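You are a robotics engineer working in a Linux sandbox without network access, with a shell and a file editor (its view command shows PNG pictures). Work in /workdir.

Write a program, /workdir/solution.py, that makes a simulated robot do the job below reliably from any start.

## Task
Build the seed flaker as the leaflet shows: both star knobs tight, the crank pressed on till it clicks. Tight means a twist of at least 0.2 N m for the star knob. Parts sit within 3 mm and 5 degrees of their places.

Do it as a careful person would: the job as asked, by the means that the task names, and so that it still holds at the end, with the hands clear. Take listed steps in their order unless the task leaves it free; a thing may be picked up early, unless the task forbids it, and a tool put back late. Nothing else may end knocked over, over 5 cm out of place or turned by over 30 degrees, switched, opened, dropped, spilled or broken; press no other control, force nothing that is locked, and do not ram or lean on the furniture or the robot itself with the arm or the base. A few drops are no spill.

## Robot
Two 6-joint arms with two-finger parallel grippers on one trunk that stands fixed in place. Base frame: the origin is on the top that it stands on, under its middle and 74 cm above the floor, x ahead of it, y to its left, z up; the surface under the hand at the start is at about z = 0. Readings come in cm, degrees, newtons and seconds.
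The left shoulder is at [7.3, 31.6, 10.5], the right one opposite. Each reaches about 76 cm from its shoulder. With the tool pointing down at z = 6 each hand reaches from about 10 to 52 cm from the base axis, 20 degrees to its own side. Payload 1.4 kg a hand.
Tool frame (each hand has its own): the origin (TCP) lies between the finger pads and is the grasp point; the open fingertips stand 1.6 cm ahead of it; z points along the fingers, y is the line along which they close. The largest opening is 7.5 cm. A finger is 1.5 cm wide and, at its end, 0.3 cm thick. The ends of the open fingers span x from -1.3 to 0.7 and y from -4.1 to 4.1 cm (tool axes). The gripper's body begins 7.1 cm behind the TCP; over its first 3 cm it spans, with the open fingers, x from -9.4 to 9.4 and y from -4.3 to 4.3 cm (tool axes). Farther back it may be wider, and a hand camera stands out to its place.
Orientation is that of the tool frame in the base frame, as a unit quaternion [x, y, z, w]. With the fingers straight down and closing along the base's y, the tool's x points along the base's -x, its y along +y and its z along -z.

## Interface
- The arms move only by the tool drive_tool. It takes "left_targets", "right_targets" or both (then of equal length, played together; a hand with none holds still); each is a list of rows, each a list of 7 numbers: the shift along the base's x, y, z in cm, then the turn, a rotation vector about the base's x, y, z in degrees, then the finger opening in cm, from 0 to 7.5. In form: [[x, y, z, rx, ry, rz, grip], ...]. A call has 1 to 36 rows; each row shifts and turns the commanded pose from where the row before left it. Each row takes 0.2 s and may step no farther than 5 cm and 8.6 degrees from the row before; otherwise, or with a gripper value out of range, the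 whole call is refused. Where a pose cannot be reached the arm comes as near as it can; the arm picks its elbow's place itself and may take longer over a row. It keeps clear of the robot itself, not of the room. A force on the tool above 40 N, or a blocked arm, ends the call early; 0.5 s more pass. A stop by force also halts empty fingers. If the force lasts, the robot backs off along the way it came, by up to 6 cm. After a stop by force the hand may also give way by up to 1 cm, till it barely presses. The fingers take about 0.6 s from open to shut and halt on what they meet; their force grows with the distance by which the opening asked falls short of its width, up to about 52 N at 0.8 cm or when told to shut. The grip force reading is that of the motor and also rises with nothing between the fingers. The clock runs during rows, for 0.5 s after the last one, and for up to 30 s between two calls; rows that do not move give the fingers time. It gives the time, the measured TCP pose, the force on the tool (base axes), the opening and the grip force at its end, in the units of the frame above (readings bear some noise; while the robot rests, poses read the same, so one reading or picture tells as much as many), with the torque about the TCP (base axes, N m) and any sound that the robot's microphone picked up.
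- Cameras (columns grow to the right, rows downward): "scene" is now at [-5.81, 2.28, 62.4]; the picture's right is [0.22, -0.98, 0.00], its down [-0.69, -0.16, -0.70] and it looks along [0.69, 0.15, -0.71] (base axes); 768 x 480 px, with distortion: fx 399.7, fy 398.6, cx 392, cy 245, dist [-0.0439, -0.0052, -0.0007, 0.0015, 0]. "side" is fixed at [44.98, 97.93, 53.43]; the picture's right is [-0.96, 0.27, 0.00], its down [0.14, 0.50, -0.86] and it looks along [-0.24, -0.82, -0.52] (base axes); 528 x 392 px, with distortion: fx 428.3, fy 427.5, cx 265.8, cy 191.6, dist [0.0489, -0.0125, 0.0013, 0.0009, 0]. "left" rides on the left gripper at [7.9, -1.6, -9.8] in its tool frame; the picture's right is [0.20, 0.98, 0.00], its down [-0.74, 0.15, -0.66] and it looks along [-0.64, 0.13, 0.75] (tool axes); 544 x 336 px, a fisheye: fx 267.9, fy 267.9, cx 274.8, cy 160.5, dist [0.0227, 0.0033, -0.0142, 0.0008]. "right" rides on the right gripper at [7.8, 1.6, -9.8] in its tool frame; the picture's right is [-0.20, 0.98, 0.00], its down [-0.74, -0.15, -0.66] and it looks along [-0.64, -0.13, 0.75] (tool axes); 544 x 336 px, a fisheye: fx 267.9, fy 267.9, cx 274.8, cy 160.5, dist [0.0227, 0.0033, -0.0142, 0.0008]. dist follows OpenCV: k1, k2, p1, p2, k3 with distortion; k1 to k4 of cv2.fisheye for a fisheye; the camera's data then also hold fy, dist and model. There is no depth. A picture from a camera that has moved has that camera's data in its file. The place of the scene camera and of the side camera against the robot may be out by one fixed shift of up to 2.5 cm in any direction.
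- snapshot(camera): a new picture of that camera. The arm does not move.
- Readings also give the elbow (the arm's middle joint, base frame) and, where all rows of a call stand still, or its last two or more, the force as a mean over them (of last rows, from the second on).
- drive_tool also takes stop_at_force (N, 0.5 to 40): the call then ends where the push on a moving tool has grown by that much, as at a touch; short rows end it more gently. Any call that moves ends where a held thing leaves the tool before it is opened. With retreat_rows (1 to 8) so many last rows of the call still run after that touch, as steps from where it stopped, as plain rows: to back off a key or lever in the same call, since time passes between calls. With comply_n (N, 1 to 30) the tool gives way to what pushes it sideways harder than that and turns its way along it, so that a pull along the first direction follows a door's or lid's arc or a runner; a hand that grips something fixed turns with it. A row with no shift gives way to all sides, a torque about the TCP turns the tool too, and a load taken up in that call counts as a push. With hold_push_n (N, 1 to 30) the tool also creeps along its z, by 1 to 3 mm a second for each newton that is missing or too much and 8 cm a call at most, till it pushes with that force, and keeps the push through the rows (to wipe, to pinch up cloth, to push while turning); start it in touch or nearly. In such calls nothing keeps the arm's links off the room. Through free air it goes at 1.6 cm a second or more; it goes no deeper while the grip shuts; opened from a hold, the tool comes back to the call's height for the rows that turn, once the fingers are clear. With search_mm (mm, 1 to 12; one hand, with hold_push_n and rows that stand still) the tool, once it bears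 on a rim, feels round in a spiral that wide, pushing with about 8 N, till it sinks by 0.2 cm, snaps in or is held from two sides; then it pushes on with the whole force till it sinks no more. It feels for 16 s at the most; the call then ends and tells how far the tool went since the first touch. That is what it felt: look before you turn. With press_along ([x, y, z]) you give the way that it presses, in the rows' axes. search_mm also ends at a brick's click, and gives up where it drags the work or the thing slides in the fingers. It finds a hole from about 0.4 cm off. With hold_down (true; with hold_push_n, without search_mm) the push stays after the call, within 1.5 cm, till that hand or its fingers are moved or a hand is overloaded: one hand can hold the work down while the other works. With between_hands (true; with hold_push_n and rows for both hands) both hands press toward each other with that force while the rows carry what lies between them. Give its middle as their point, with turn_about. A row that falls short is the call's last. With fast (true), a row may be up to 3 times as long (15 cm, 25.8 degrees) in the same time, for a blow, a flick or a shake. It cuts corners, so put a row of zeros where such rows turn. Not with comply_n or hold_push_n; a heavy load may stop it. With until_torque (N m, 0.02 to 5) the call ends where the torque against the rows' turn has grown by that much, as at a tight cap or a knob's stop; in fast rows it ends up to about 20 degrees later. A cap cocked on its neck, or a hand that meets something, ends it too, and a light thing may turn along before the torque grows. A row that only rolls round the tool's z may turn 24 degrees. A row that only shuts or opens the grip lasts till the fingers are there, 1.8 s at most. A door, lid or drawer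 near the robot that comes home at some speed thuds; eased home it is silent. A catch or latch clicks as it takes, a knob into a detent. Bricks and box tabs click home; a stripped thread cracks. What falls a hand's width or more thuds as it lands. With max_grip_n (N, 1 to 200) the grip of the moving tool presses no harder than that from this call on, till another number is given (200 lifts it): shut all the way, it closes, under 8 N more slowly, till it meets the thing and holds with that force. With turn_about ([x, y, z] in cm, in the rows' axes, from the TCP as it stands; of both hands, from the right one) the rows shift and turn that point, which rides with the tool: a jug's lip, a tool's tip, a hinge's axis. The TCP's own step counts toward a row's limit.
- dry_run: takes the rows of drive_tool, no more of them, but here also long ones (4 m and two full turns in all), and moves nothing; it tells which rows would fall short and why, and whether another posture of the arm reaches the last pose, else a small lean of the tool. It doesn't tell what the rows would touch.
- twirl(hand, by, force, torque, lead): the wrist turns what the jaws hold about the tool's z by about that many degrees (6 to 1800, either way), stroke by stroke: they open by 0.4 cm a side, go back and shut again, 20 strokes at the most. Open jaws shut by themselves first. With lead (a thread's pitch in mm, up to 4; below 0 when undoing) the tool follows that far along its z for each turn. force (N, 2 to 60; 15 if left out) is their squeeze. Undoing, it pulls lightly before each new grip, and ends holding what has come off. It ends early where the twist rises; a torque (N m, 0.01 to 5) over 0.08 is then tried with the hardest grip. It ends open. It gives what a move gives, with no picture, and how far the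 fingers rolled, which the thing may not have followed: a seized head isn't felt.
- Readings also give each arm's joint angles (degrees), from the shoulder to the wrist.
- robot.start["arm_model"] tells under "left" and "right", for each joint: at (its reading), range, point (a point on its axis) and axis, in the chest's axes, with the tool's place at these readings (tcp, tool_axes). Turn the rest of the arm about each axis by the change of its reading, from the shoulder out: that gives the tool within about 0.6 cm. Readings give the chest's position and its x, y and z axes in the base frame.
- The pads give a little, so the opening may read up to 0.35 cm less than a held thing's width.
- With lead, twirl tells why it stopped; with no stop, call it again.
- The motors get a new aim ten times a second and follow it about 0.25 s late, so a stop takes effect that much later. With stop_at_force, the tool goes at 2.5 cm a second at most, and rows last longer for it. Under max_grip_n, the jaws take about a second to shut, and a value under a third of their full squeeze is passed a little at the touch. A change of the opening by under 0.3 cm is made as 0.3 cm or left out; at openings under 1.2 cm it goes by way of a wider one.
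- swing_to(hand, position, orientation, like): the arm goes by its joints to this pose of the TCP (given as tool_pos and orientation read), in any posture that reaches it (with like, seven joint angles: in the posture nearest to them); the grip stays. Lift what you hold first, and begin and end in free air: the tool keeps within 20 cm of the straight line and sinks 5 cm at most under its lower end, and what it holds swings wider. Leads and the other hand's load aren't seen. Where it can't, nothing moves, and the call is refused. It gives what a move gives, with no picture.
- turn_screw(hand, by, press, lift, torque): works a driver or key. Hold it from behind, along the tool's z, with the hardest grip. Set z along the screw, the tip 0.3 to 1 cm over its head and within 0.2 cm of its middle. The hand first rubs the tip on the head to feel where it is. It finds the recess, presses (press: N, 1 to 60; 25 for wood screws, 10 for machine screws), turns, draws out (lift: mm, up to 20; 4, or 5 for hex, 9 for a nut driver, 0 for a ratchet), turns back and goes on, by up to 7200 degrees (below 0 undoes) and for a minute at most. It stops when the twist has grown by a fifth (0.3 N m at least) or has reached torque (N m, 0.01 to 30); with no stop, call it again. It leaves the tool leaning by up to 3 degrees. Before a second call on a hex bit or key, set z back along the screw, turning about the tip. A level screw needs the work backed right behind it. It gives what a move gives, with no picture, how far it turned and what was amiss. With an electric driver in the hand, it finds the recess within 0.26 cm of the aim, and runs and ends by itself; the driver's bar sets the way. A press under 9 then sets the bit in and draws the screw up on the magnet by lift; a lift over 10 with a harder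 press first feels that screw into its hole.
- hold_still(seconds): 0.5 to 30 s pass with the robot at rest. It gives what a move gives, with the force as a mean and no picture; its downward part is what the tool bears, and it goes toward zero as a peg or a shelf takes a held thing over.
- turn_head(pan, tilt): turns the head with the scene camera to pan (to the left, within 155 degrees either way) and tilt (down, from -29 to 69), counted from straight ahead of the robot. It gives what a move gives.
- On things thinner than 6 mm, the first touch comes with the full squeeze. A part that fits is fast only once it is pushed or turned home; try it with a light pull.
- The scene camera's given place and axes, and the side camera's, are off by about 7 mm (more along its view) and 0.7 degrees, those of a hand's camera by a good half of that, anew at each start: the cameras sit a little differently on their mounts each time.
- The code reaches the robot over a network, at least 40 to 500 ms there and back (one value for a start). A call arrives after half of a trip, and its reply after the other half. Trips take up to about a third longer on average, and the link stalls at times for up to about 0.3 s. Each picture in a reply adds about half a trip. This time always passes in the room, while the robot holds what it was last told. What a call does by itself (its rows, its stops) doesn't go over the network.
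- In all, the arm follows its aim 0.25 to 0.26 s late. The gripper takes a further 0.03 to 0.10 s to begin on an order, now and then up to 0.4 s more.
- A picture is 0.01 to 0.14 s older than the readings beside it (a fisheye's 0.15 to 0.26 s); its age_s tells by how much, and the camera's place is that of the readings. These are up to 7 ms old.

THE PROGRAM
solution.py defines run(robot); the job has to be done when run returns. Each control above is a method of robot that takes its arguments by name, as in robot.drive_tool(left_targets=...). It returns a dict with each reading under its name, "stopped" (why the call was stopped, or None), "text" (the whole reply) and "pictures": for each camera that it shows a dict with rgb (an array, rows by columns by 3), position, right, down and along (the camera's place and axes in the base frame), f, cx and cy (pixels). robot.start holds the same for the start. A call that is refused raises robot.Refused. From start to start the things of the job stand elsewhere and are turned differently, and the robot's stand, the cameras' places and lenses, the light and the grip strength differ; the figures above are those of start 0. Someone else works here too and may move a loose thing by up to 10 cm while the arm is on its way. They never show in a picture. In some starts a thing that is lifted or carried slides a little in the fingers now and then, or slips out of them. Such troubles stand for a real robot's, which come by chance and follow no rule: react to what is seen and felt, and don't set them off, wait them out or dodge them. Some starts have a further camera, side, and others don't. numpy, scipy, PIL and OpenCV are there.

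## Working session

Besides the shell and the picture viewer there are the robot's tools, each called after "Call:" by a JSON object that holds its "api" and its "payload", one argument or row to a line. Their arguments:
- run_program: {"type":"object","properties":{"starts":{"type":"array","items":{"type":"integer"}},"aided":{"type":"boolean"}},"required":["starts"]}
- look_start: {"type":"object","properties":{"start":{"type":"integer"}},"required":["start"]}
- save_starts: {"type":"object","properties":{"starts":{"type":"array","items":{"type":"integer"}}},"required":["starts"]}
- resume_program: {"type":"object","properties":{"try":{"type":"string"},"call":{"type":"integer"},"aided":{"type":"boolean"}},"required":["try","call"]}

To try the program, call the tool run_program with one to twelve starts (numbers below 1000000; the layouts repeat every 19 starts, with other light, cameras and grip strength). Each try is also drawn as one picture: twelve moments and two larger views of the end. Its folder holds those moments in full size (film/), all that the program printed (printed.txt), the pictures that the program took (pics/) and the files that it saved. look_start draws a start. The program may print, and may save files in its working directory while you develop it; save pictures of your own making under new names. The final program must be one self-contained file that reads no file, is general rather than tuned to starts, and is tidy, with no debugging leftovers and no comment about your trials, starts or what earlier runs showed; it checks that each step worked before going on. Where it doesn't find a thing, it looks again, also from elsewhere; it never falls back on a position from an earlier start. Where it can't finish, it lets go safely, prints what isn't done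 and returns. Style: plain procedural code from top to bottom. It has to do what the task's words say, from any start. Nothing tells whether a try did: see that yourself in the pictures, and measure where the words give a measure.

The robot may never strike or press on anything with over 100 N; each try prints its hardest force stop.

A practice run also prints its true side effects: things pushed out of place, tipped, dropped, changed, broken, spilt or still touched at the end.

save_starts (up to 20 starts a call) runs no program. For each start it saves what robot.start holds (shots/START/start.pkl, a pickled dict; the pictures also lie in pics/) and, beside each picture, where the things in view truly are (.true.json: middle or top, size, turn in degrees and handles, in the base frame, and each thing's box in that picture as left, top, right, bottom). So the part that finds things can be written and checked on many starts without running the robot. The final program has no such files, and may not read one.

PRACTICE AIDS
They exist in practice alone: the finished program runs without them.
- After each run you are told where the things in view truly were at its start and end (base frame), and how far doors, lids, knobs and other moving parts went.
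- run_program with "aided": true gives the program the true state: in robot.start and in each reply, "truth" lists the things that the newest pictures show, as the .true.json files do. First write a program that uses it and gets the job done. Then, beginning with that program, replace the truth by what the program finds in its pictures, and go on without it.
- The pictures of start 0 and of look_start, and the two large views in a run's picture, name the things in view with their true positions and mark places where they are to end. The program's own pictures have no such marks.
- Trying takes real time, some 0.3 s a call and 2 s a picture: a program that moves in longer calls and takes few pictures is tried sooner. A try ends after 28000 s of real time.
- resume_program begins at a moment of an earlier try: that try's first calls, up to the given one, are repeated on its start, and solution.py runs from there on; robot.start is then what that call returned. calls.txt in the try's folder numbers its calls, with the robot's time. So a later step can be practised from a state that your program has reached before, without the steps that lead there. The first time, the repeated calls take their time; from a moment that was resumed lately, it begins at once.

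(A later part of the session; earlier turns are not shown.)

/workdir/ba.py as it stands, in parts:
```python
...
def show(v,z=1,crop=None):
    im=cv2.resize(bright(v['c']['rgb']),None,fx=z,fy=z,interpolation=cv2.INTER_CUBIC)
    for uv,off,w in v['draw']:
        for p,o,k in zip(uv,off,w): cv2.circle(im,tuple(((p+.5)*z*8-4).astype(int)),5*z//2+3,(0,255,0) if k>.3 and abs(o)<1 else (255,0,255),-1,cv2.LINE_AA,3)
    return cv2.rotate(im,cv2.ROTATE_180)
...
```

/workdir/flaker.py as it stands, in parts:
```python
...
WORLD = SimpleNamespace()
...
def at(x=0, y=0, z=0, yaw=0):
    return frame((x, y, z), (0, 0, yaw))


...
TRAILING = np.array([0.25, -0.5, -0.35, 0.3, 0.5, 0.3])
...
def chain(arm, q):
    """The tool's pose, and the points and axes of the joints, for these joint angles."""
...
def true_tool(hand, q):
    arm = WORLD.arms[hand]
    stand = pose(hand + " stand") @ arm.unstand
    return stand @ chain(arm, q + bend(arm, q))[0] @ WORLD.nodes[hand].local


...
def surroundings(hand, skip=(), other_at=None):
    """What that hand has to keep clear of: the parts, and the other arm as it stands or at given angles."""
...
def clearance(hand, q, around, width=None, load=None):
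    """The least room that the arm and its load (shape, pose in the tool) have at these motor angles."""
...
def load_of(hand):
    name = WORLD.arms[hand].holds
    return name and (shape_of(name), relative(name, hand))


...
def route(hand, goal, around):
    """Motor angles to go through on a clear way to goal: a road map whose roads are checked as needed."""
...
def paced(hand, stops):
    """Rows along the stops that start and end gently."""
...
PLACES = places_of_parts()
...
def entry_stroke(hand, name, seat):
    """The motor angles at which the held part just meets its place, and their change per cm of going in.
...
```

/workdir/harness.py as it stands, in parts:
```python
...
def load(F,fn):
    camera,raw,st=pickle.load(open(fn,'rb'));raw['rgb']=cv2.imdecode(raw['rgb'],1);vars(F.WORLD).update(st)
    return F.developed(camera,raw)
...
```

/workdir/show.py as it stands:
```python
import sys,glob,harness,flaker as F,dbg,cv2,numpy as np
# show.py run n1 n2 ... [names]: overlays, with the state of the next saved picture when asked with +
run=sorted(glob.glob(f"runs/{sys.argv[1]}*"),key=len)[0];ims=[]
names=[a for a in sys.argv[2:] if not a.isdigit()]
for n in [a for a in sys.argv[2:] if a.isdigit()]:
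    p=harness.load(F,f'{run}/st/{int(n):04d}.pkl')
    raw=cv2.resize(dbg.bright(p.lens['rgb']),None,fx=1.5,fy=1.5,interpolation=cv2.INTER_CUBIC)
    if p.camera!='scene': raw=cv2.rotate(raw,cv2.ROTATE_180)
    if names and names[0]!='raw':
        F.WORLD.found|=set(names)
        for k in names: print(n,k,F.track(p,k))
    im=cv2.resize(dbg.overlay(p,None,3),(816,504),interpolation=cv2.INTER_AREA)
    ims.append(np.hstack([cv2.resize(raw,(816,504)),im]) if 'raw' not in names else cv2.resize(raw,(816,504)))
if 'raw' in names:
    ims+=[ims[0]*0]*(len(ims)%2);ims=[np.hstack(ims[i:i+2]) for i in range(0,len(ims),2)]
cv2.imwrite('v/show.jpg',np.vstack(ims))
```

```bash
cd /workdir; cat > t4.py <<'E'
import harness,flaker as F,pickle,sys
from flaker import *
d=sys.argv[1];a,b=map(int,sys.argv[2:4])
for n,hs,fn in pickle.load(open(f'runs/{d}/rec.pkl','rb')):
    if a<=n<=b:
        for h,(qa,qr,holds,f,t) in hs.items(): print(n,h[0],fn,qr.round(1),qr-qa,holds)
E
python3 t4.py 036_start9 270 280;python3 t4.py 036_start9 504 514; python3 t4.py 036_start9 190 200;  python3 -c "
from why import *
load('036_start9','panel_2');a=WORLD.arms['left'];print(a.limits.T,a.errors,a.lag)"
```

```text
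271 r travel [ 31.1  26.7  61.2  78.8  44.2 -86.8] [-0.16 -0.79  1.39 -0.57  0.62  0.59] None
272 l settle [ 17.   -1.8  93.8  76.6  61.3 -61.3] [ 0.23  1.58 -2.75  1.63  0.38 -0.41] panel 1
275 l settle [ 16.8  -1.3  93.1  77.2  60.7 -61.1] [ 0.12  1.76 -3.11  1.87  0.21 -0.11] panel 1
276 l settle [ 17.   -1.4  93.1  77.2  60.9 -61.5] [ 0.25  1.61 -3.04  1.92  0.37 -0.41] panel 1
277 l settle [ 16.9  -1.3  93.   77.2  60.9 -61.2] [ 0.19  1.68 -3.17  1.94  0.44 -0.22] panel 1
278 l settle [ 17.1  -1.6  93.1  77.2  61.  -61.1] [ 0.33  1.47 -3.06  1.92  0.6  -0.07] panel 1
279 l settle [ 16.8  -1.5  93.2  77.1  60.5 -61.7] [ 0.08  1.53 -2.96  1.79  0.18 -0.58] panel 1
280 l settle [ 16.8  -1.5  93.4  76.9  60.6 -61.5] [ 0.13  1.51 -2.75  1.64  0.24 -0.39] panel 1
504 l settle [-51.5  17.2 101.2  51.   73.5 -43.2] [ 0.47  1.23 -2.5   1.28  0.35  0.56] None
506 l settle [-52.1  16.  102.   50.4  73.2 -44. ] [ 0.13  1.29 -2.78  1.55 -0.    0.17] None
508 l settle [-51.8  16.1 101.9  50.1  73.7 -44. ] [ 0.29  1.42 -2.91  1.6   0.22  0.18] None
510 l settle [-51.9  15.9 102.1  50.   73.4 -44. ] [ 0.17  1.19 -2.77  1.55 -0.    0.04] None
512 l go_straight [-51.7  17.  104.8  46.   73.6 -43.9] [-0.13  0.89 -3.43  2.32 -0.6  -0.41] None
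513 l pick [-51.7  16.9 104.7  46.   73.2 -43.8] [-0.18  0.76 -3.51  2.3  -1.03 -0.37] None
514 l shift [-51.7  15.8  98.8  52.6  72.9 -43.8] [-0.21  2.65 -1.43  0.53 -0.01 -0.39] top
190 l settle [-17.7  -3.2 122.1  44.1  82.6 -10.6] [ 0.6   0.67 -2.03  1.15 -0.33  0.35] None
192 l settle [-18.   -4.8 124.1  42.9  83.2 -10.9] [ 0.44  0.4  -1.75  0.96 -0.39  0.19] None
194 l go_straight [-18.2  -3.3 128.8  36.4  83.3 -10.7] [ 0.2   0.29 -1.59  0.92 -1.12 -0.23] None
195 l pick [-18.2  -3.2 128.8  36.5  83.3 -10.7] [ 0.22  0.42 -1.63  0.96 -1.09 -0.24] None
196 l shift [-18.2  -5.5 123.6  44.   83.2 -10.4] [ 0.44  1.53 -0.53  0.11 -0.36 -0.  ] block 2
197 r travel [-19.2 -26.4 108.5  72.6  92.6  -2.2] [ 0.45  0.19 -0.18 -0.68 -0.18 -0.36] None
198 l settle [ 36.4   0.6  92.8  73.2 101.7  43. ] [-0.32  0.3  -1.49  0.34 -0.31 -0.38] block 2
200 r travel [ 43.7  -1.4  98.3  57.1  59.3 -39.7] [-0.11  1.02 -0.67  0.39  0.34  0.14] None
[[-148.  -88.    2.  -88.    2. -118.]
 [ 173.  118.  175.   88.  178.  118.]] [ 0.54  0.21 -0.02 -2.04  1.8  -2.45  0.01 -0.12  0.25] [ 0.25 -0.5  -0.35  0.3   0.5   0.3 ]
```

```bash
cd /workdir; cat > t5.py <<'E'
import harness,flaker as F,pickle,sys,glob
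from flaker import *
for d in sys.argv[1:]:
    n,st=pickle.load(open(sorted(glob.glob(f'runs/{d}/ck_s*'))[0],'rb'));vars(WORLD).update(st);out=[]
    for n,hs,fn in pickle.load(open(f'runs/{d}/rec.pkl','rb')):
        for h,(qa,qr,holds,f,t) in hs.items():
            if h=='left' and fn=='settle' and holds is None and (not out or n>out[-1][0]+8):
                a=WORLD.arms[h];e=(chain(a,qr-TRAILING)[0]-chain(a,qa)[0])[:3,3];out.append((n,*(e*10).round().astype(int)))
    print(d,' '.join('%d:%d,%d,%d'%o for o in out))
E
python3 t5.py 036_start9 036_start4 036_start2 036_start5 036_start7
```

```text
036_start9 21:-29,-55,137 40:3,-4,16 56:0,-2,2 80:0,-2,1 107:-1,-1,-1 132:5,-2,2 165:4,-3,2 190:5,-3,2 216:5,-2,2 237:6,-2,1 260:7,-3,3 406:9,2,2 504:5,3,-1
036_start4 22:110,230,307 38:8,3,20 54:-1,0,1 77:0,-1,1 101:1,0,1 126:0,0,0 148:0,0,-1 168:1,0,0 191:0,0,0 218:0,-1,1 239:0,-1,-1 259:4,-6,13 283:0,-2,0 308:1,-2,2 462:-1,-1,1 602:0,1,-1 998:0,1,-1 1020:1,0,4
036_start2 20:28,6,139 36:2,-6,14 52:1,-1,0 77:0,-1,2 98:0,-1,2 122:0,-1,3 144:1,-1,1 167:0,-2,-1 191:0,-3,1 213:1,-3,1 241:1,-3,0 267:7,-9,25 306:1,-1,0 328:-1,0,-2 465:154,0,162 476:1,-1,0 662:0,-3,2 834:216,505,243
036_start5 40:-2,-10,23 56:91,-111,159 82:-1,0,-5 129:1,1,-1 155:13,-9,14 171:197,74,229 187:137,-8,186 203:96,-2,170 219:119,122,148 253:1,1,1 271:1,1,-2
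036_start7 39:-1,-2,5 55:-1,-1,0 82:-1,-1,3 105:-1,-1,1 128:-2,-1,1 150:0,-1,2 174:-1,-1,2 197:0,-2,2 219:0,-2,2 243:0,-2,3 270:5,-13,32 301:-1,-1,2 325:0,-1,3 461:0,1,0 575:2,1,2 585:2,2,1 662:106,337,215 686:2,3,2 698:203,308,222
```

```bash
cd /workdir; python3 t4.py 036_start9 107 134 | grep ' l ' | cut -c1-130;  awk '$1>=107 && $1<=134' runs/036_start9/log.txt | grep drive_tool | grep "{'.*{'" | cut -c1-300
```

```text
107 l settle [ 50.5  36.7  69.7  69.1  81.3 -41.2] [ 0.43 -0.29 -0.36  0.13  0.64  0.67] None
109 l settle [ 49.7  37.3  67.7  69.5  81.9 -37.2] [ 0.39 -0.64 -0.67  0.13  0.53  0.34] None
111 l settle [ 49.8  37.7  67.8  69.9  82.2 -36.9] [ 0.47 -0.34 -0.7   0.37  0.69  0.53] None
113 l go_straight [ 50.   38.3  73.5  63.5  82.2 -36.9] [ 0.22 -0.34 -1.19  0.8   0.75  0.56] None
114 l pick [ 49.9  38.2  73.7  63.3  82.1 -37. ] [ 0.16 -0.45 -1.    0.6   0.64  0.44] None
115 l shift [ 50.   38.3  67.   70.7  82.1 -37.1] [-0.04  2.35  0.36 -0.08 -0.28  0.39] short roller
116 l settle [ 37.7  -8.7 106.9  67.4  90.9 -45.3] [ 0.55  0.43  0.24  1.49 -0.37  1.13] short roller
121 l settle [ 37.4 -12.2 110.6  63.9  91.4 -45.7] [ 0.57  0.32  0.33  1.75 -0.24  0.97] short roller
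124 l settle [ 37.3 -12.  110.5  63.7  91.3 -45.6] [ 0.53  0.58  0.36  1.6  -0.32  1.04] short roller
125 l enter [ 37.3  -8.1 110.7  63.6  91.1 -45.8] [ 0.53  0.45  0.51  1.09 -0.54  0.87] short roller
126 l go_straight [ 37.5  -9.  119.2  54.9  91.3 -45.9] [ 0.22  1.41 -0.62  2.29 -1.01  0.66] short roller
127 l let_go [ 37.5  -8.9 118.7  54.6  91.9 -45.8] [ 0.2   1.52 -1.08  2.03 -0.46  0.81] short roller
128 l let_go [ 38.   -8.6 110.9  63.2  91.7 -45.2] [-1.14  2.36 -1.76  0.83 -0.76 -0.91] None
132 l settle [ 56.9  28.   82.3  64.7  81.3 -33.6] [-0.6   0.89 -2.97  2.15 -0.53 -0.81] None
134 l settle [ 57.1  27.2  82.5  63.5  83.  -29.4] [-0.38  0.66 -3.03  2.13 -0.28 -0.36] None
127 drive_tool {'left_targets': 1} t=314 ([29.23, 16.84, 10.06], [1.3, 0.7, 1.5], 4.26)  {'left hand out of reach, approached as far as the arm can': "row 1 (row 1: the arm can't take that pose from this posture; short by 0.0 cm and 3.0 degrees)"}
```

```bash
cd /workdir; grep -h "out of reach" runs/03[456]*/log.txt | grep drive_tool | sed 's/.*t=[0-9]* //' | cut -c1-330 | head -20; grep -c "out of reach" runs/03[456]*/log.txt | tr '\n' ' '; grep -n "commanded\|out of reach" -r runs/036_start9/calls.txt | head -3 | cut -c1-400; sed -n 127,128p runs/036_start9/calls.txt | cut -c1-400
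```

```text
([30.75, 17.24, 2.84], [-1.0, 0.8, -0.1], 7.5)  {'left hand out of reach, approached as far as the arm can': "row 1 (row 1: the arm can't take that pose from this posture; short by 0.0 cm and 4.0 degrees)"}
([52.12, 34.08, 31.89], [-1.7, -0.7, -1.3], 5.1)  {'left hand out of reach, approached as far as the arm can': 'row 17 (row 17: joint 4 at its end (1 is at the shoulder); short by 0.9 cm and 1.0 degrees)'}
([32.37, 17.95, 9.49], [0.1, 1.0, -0.6], 4.27)  {'left hand out of reach, approached as far as the arm can': "row 1 (row 1: the arm can't take that pose from this posture; short by 0.0 cm and 5.0 degrees)"}
([29.23, 16.84, 10.06], [1.3, 0.7, 1.5], 4.26)  {'left hand out of reach, approached as far as the arm can': "row 1 (row 1: the arm can't take that pose from this posture; short by 0.0 cm and 3.0 degrees)"}
runs/034_start1/log.txt:0 runs/034_start14/log.txt:0 runs/034_start17/log.txt:0 runs/034_start6/log.txt:0 runs/035_start1/log.txt:0 runs/035_start14/log.txt:0 runs/035_start17/log.txt:0 runs/035_start18/log.txt:0 runs/035_start6/log.txt:0 runs/035_start8/log.txt:0 runs/036_start2/log.txt:0 runs/036_start3/log.txt:0 runs/036_start4/log.txt:0 runs/036_start5/log.txt:4 runs/036_start7/log.txt:0 runs/036_start9/log.txt:1 127 314.4 s drive_tool
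128 316.0 s drive_tool
```

```bash
cd /workdir; W=130 ./lg 036_start4 637 720 | grep "line\|entered\|at drawer\|home\|set down" | head -40; W=130 ./lg 036_start4 940 979 | grep "line\|entered\|at drawer\|home\|pushed\|seated";  W=130 ./lg 036_start2 704 804 | grep "entered\|at drawer\|home\|pushed\|seated"; W=130 ./lg 036_start7 620 647 | grep "line\|entered\|at drawer\|home\|pushed\|seated"
```

```text
645 at drawer [-0.06 0.19 0.01 -0.2 0.06 -0.34] 0.91
650 set down drawer [-0.17 0.06 0.26 0.36 0.55 -0.09]
656 at drawer [-0.09 0.05 -0.1 0.03 -0.36 0.41] 0.91
664 line drawer 0.32 [0.95 0. 0.03] [0.95 0.66 0.31] [1. 1. 1. 1. 1. 1.]
665 line drawer 0.46 [ 0.69 0. -0.97] [1.02 0.91 0.35] [ True True True True True True]
666 line drawer 0.28 [0.24 0. 1.15] [1.16 1.4 0.53] [ True True True True True True]
667 line drawer 0.32 [0.54 0. 1.3 ] [1.3 1.28 0.29] [ True True True True True True]
668 line drawer 0.38 [-0.16 0. 2.68] [2.82 2.6 0.32] [ True True True True True True]
669 line drawer 0.41 [-0.39 0. -1.14] [1.26 1.03 0.25] [ True True True True True True]
670 line drawer 0.46 [-0.38 0. -1.09] [1.18 1.22 0.22] [ True True True True True True]
671 line drawer 0.39 [ 0.34 0. -0.65] [0.81 0.79 0.2 ] [ True True True True True True]
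672 entered drawer -0.07 [-0.13 0. -1.16] [0.5 0.43 0.49 1.68 2.35 1.75]
678 line drawer 0.28 [ 1.91 0. -0.33] [1.91 1.04 0.89] [1. 1. 1. 1. 1. 1.]
679 line drawer 0.41 [-0.12 0. 0.62] [0.65 0.52 0.16] [ True True True True True True]
680 entered drawer -0.11 [-0.85 0. -1.31] [0.48 0.39 0.47 1.87 2.68 1.87]
686 line drawer 0.39 [1.31 0. 0.23] [1.31 0.81 0.52] [1. 1. 1. 1. 1. 1.]
687 line drawer 0.40 [ 0.43 0. -0.15] [0.43 0.19 0.28] [ True True True True True True]
688 entered drawer -0.11 [ 0.33 0. -1.31] [0.48 0.4 0.47 1.83 2.6 1.85]
695 line drawer 0.50 [-3.7 0. 2.93] [4.07 3.84 1.93] [1. 1. 1. 1. 1. 1.]
696 line drawer 0.24 [-0.27 0. 0.42] [0.66 0.74 0.3 ] [ True True True True True True]
697 entered drawer -0.08 [ 0.37 0. -0.83] [0.47 0.38 0.43 1.86 2.71 1.85]
703 line drawer 0.57 [0.62 0. 1.01] [1.07 1.31 0.67] [1. 1. 1. 1. 1. 1.]
704 line drawer 0.34 [-0.72 0. -0.11] [0.72 0.38 0.31] [ True True True True True True]
705 line drawer 0.24 [1.11 0. 0.6 ] [1.11 0.64 0.49] [ True True True True True True]
706 line drawer 0.33 [0.24 0. 0.11] [0.24 0.27 0.06] [ True True True True True True]
707 entered drawer 0.11 [-1.01 0. -0.6 ] [0.56 0.39 0.43 1.88 2.78 2.42]
713 line drawer 0.36 [ 5.26 0. -0.72] [5.28 3.92 1.39] [1. 1. 1. 1. 1. 1.]
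714 line drawer 0.34 [ 1.23 0. -1.2 ] [1.27 1.36 0.43] [ True True True True True True]
715 line drawer 0.40 [ 0.07 0. -0.3 ] [0.39 0.39 0.13] [ True True True True True True]
716 entered drawer -0.11 [ 0.55 0. -0.71] [0.52 0.41 0.45 1.9 2.83 2.01]
944 line drawer 0.51 [-3.43 0. 2.61] [3.61 2.04 2.26] [1. 1. 1. 1. 1. 1.]
945 line drawer 0.38 [-0.19 0. 1.11] [1.13 1.21 0.25] [ True True True True True True]
946 line drawer 0.39 [1.56 0. 0.08] [1.56 0.62 0.97] [ True True True True True True]
947 line drawer 0.36 [0.65 0. 0.87] [0.88 0.81 0.24] [ True True True True True True]
948 line drawer 0.37 [-0.24 0. 0.13] [0.24 0.14 0.09] [ True True True True True True]
949 entered drawer -0.08 [-0.03 0. -0.9 ] [0.52 0.45 0.52 1.92 2.86 1.88]
956 line drawer 0.40 [-3.18 0. 1.54] [3.2 1.68 1.47] [1. 1. 1. 1. 1. 1.]
957 line drawer 0.41 [-0.07 0. 0.92] [0.99 0.64 0.48] [ True True True True True True]
958 line drawer 0.52 [ 0.59 0. -0.45] [0.59 0.31 0.38] [ True True True True True True]
959 entered drawer -0.03 [ 0.15 0. -1.38] [0.53 0.45 0.51 1.96 2.97 1.89]
965 line drawer 0.61 [-2.92 0. 2.91] [3.62 3.03 2.1 ] [1. 1. 1. 1. 1. 1.]
966 line drawer 0.29 [0.02 0. 0.77] [0.87 0.69 0.23] [ True True True True True True]
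967 line drawer 0.37 [ 0.76 0. -0.43] [0.76 0.47 0.35] [ True True True True True True]
968 line drawer 0.43 [-0.2 0. 0.32] [0.38 0.27 0.15] [ True True True True True True]
969 entered drawer 0.68 [-0.66 0. -0.21] [0.45 0.36 0.39 1.71 2.63 1.7 ]
970 home drawer (np.float64(4.370128624717578), array([[-0.07, 0. , 0.13],
976 pushed [ 0.24 -0.14 0.18 -1.1 0.04 0.15]
979 seated drawer [Y, Y] [-0.18 -0.11 0. 0.25 -0.04 -0.78] [-0.09 -0.09 0.08 0.25 -0.04 -0.26]
710 at drawer [-0.23 -0.03 -0.22 0.34 -0.01 0.08] 0.92
720 entered drawer -2.21 [ 10.65 0. -26.84] [0.52 0.4 0.51 2.34 3.09 2.14]
728 entered drawer -1.81 [ 5.77 0. -19.32] [0.4 0.25 0.32 1.89 2.58 1.8 ]
735 entered drawer -1.75 [ 9.77 0. -16.39] [0.4 0.25 0.3 1.78 2.57 1.77]
743 entered drawer -1.70 [ 11.24 0. -13.66] [0.38 0.22 0.3 1.71 2.37 1.6 ]
750 entered drawer -1.75 [ 13.27 0. -17.85] [0.36 0.22 0.29 1.68 2.35 1.53]
757 entered drawer -1.69 [ 11.93 0. -15.09] [0.36 0.21 0.28 1.67 2.36 1.52]
770 entered drawer -1.63 [ 3.05 0. -6.14] [0.36 0.28 0.41 1.62 1.78 1.41]
777 entered drawer -1.68 [ 2.92 0. -7.38] [0.39 0.28 0.43 1.92 2.33 1.68]
785 entered drawer -1.70 [-2.77 0. -4.84] [0.38 0.25 0.34 1.83 2.54 1.67]
794 entered drawer 0.40 [-0.31 0. -0.45] [0.45 0.35 0.4 1.9 2.67 1.74]
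795 home drawer (np.float64(4.4606451481123495), array([[-0.11, 0. , 0.14],
801 pushed [ 0.17 -0.33 0.14 -0.41 0.54 -0.22]
804 seated drawer [None, Y] [-0.09 -0.01 0.02 0.19 0.07 -0.43] [-0.07 0. 0.06 0.19 0.07 -0.33]
624 at drawer [ 0.02 0.08 -0.1 0.11 0.05 0.06] 0.93
636 line drawer 0.41 [ 0.07 0. -0.34] [0.44 0.62 0.23] [1. 1. 1. 1. 1. 1.]
637 entered drawer 0.49 [0.1 0. 1.45] [0.38 0.28 0.32 1.38 2.01 1.45]
638 home drawer (np.float64(4.45380026013994), array([[0.08, 0. , 0.24],
644 pushed [ 0.23 -0.14 0.09 -1.25 0.03 -0.01]
647 seated drawer [Y, Y] [-0.06 -0.09 0.01 0.22 0.13 -0.25] [-0.07 -0.04 0.06 0.22 0.13 -0.28]
```

```bash
cd /workdir; ls runs/036_start4/st | sed 's/.pkl//' | awk '$1>680 && $1<720' | tr '\n' ' '; W=250 ./lg 036_start4 683 689 | grep pic; python3 show.py 036_start4 685 689 drawer
```

```text
0681 0683 0685 0686 0689 0692 0694 0695 0698 0700 0702 0703 0708 0710 0712 0713 0717 0719 683 pic left
685 pic left
686 pic right |drawer q0.81 c0.91 s0 a38 |foot q0.82 c0.92 s1 a16 |side 2 q0.72 c0.93 s0 a10 |side 1 q0.92 c0.87 s0 a5 
689 pic left
685 drawer None
689 drawer None
```

```bash
cd /workdir; python3 show.py 036_start4 686 689 drawer
```

```text
686 drawer True
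689 drawer None
```

View /workdir/v/show.jpg

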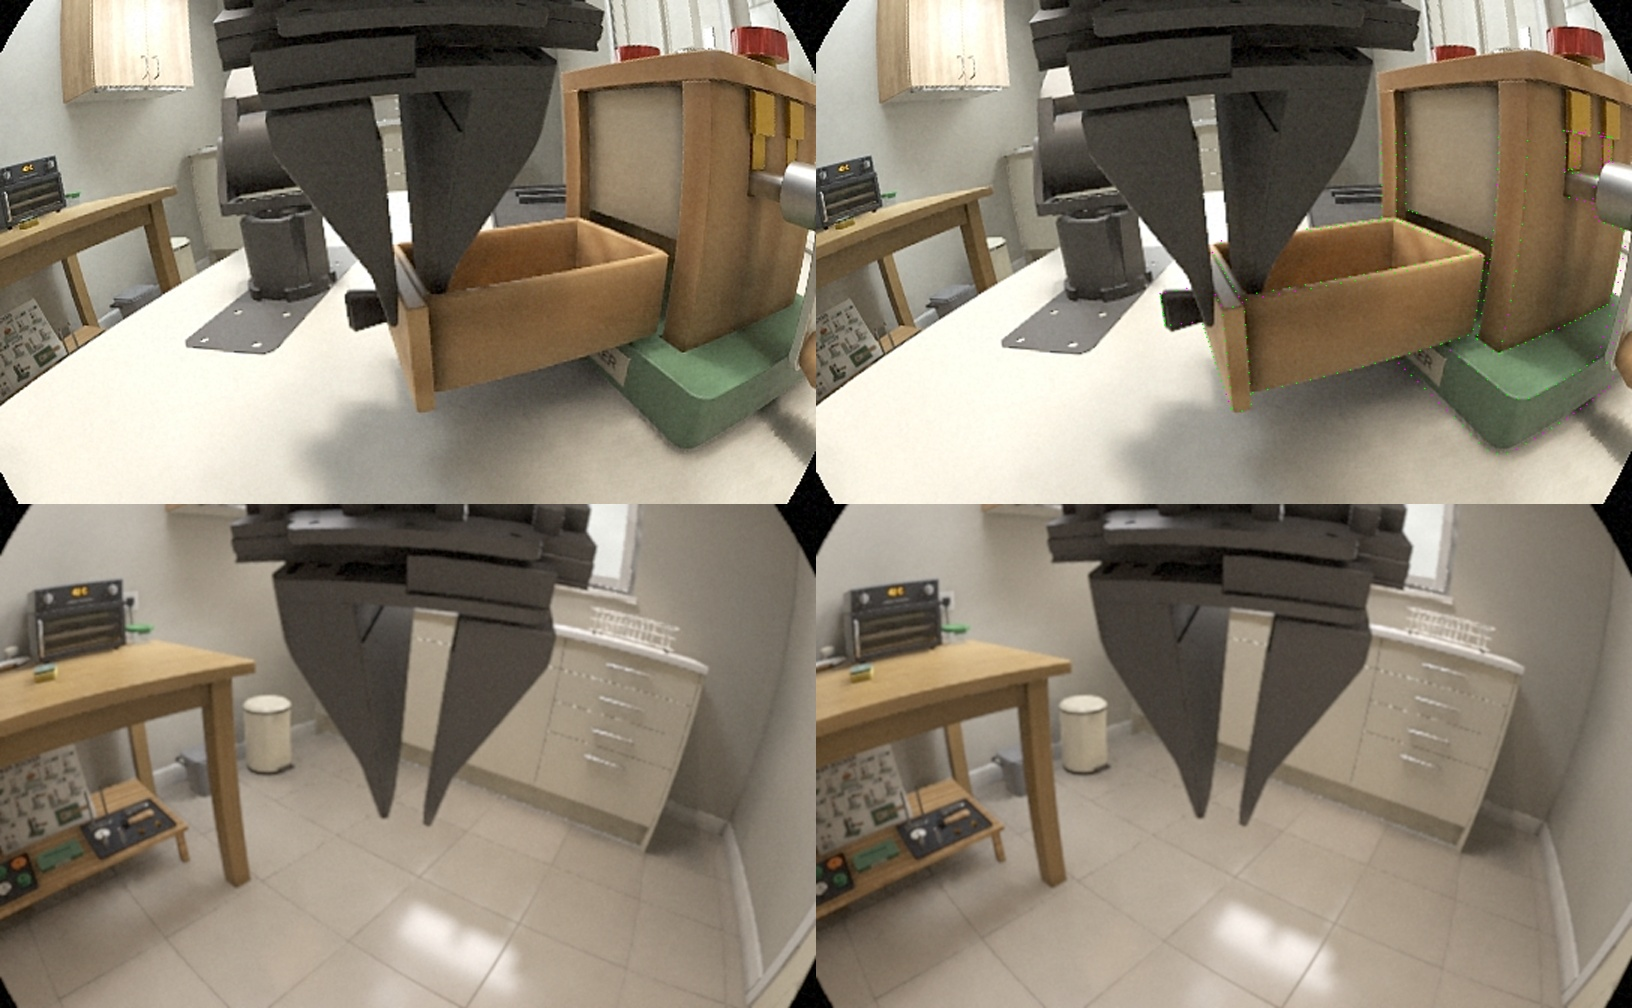

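```bash
cd /workdir; W=190 ./lg 036_start2 709 722; python3 t4.py 036_start2 711 720 | cut -c1-130
```

```text
709 r8} t=1623 ([40.79, -12.58, 4.29], [1.2, 1.1, 1.5], 2.99) 
710 r1} t=1624 ([40.77, -12.65, 4.17], [-1.8, 1.0, 1.8], 0.92) 
710 at drawer [-0.23 -0.03 -0.22 0.34 -0.01 0.08] 0.92
711 r5} t=1626 ([40.65, -12.48, 7.18], [-0.8, 1.1, -2.4], 0.92) 
712 r28} t=1639 ([16.23, 15.46, 14.05], [-1.3, -2.2, 13.3], 1.16) 
713 r9} t=1642 ([15.9, 15.48, 13.4], [-4.4, -2.7, 11.4], 1.33) 
714 pic right |drawer q0.26 c0.51 s7 a40 BAD |drawer wide q0.44 c0.78 s14 a38 BAD |foot q0.74 c0.73 s9 a11 |top q0.75 c0.93 s6 a27 |side 2 q0.59 c0.91 s2 a17 |side 2 wide q0.65 c0.91 s1 a15 
715 pic right |drawer q0.45 c0.97 s18 a38 BAD |drawer wide q0.65 c0.74 s33 a37 
716 pic left
717 r11} t=1647 ([14.7, 12.22, 6.9], [-3.1, -3.0, 1.3], 0.92) {'heard': 'thud'}
718 pic left
719 pic right |drawer q0.23 c0.84 s1 a35 BAD |drawer wide q0.76 c0.73 s18 a40 |foot q0.63 c0.73 s14 a16 |foot wide q0.59 c0.73 s2 a11 
719 line drawer 2.36 [ 10.24 0. -27.51] [28.4 23.31 8.19] [1. 1. 1. 1. 1. 1.]
720 r6} t=1650 ([14.79, 12.25, 6.94], [-4.2, -4.0, 2.0], 0.92) 
720 entered drawer -2.21 [ 10.65 0. -26.84] [0.52 0.4 0.51 2.34 3.09 2.14]
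721 pic left
722 r3} t=1651 ([14.21, 12.18, 7.03], [2.2, 3.9, 3.7], 0.92) 
711 r shift [ 26.3  24.4  85.8  63.4  75.4 -64.7] [0.1  0.89 0.63 0.06 0.86 0.04] drawer
712 r travel [ 80.1  28.8  66.5  58.3  92.8 -18.7] [ 0.19 -4.76 -4.1  -3.16  7.68 -3.31] drawer
713 r settle [ 79.6  29.8  66.   59.1  90.3 -18.7] [ 1.46 -4.5  -2.74 -2.95  6.23 -1.63] drawer
717 r settle [ 70.6  38.4  67.5  66.1  64.6 -18.6] [ 1.1  -1.25 -0.49  0.46 -0.45 -0.33] drawer
720 r enter [ 70.5  38.6  66.9  66.5  64.9 -18.6] [ 0.97 -0.92 -0.96  2.64 -2.51  0.21] drawer
```

```bash
cd /workdir; python3 show.py 036_start2 714 && python3 - <<'E'
import cv2
im=cv2.imread('/workdir/v/show.jpg');cv2.imwrite('/workdir/v/show.jpg',cv2.resize(im,None,fx=.75,fy=.75,interpolation=cv2.INTER_AREA))
E
```

```text
(no output)
```

View /workdir/v/show.jpg

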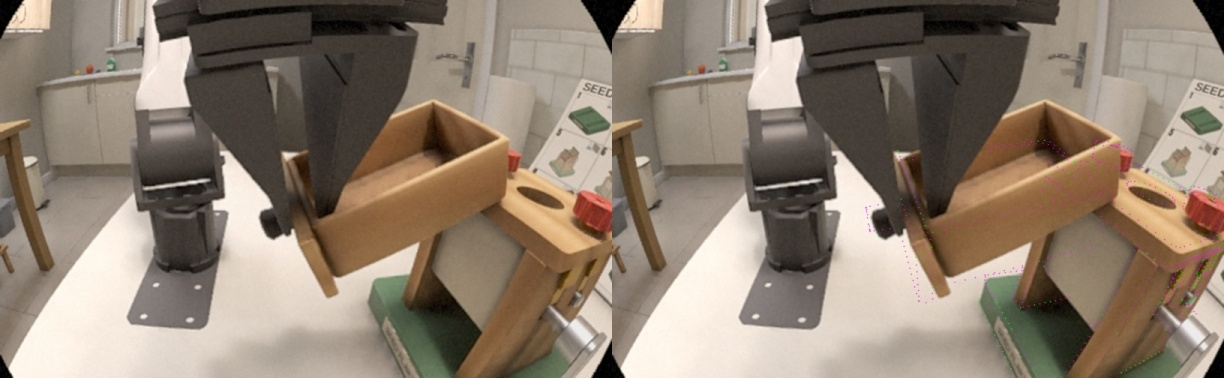

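```bash
cd /workdir; cat > t6.py <<'E'
import harness,flaker as F,pickle,glob
from flaker import *
d='runs/036_start2/'
fs=[f for f in sorted(glob.glob(d+'st/*')) if int(f[-8:-4])<712][-1];dice=pickle.load(open(fs,'rb'))[2]['dice']
harness.load(F,d+'st/0714.pkl');WORLD.dice=dice
rec={n:hs for n,hs,fn in pickle.load(open(d+'rec.pkl','rb'))}
arm=WORLD.arms['right'];arm.q=rec[711]['right'][1]
seat=at(z=1.3)@at(z=.2)@PLACES['drawer'].seats[0]
q,stroke=entry_stroke('right','drawer',seat);goal=q-2*stroke
print(goal,rec[712]['right'][0])
ar=surroundings('right');st=route('right',goal,ar);print(np.array(st))
for q in paced('right',st): print(true_tool('right',q)[:3,3],'%.2f'%clearance('right',q,ar,load=load_of('right')),end=' | ')
E
python3 t6.py
```

```text
[ 79.69  33.31  70.24  61.76  85.14 -15.48] [ 79.87  33.53  70.65  61.48  85.1  -15.36]
[[ 26.33  24.38  85.81  63.43  75.36 -64.73]
 [ 62.56  12.23  88.49  67.69  86.38 -22.95]
 [ 79.69  33.31  70.24  61.76  85.14 -15.48]]
[ 39.1  -12.55   7.68] 2.40 | [ 37.89 -11.23   8.17] 2.84 | [35.75 -9.17  8.98] 3.59 | [33.49 -7.3   9.77] 2.65 | [31.1  -5.62 10.55] 2.42 | [28.63 -4.15 11.3 ] 2.48 | [26.07 -2.87 12.04] 2.31 | [23.46 -1.81 12.76] 2.12 | [21.87 -1.28 13.18] 2.27 | [21.34 -1.12 13.32] 2.29 | [21.05 -0.25 13.11] 2.16 | [20.57  1.04 12.78] 1.21 | [19.63  3.16 12.16] -0.40 | [18.52  5.24 11.47] -0.16 | [17.25  7.25 10.71] -0.60 | [15.82  9.18  9.88] -0.65 | [14.23 11.02  8.98] 0.48 | [13.21 12.08  8.42] -0.16 | [12.86 12.42  8.22] -0.36 | 
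```

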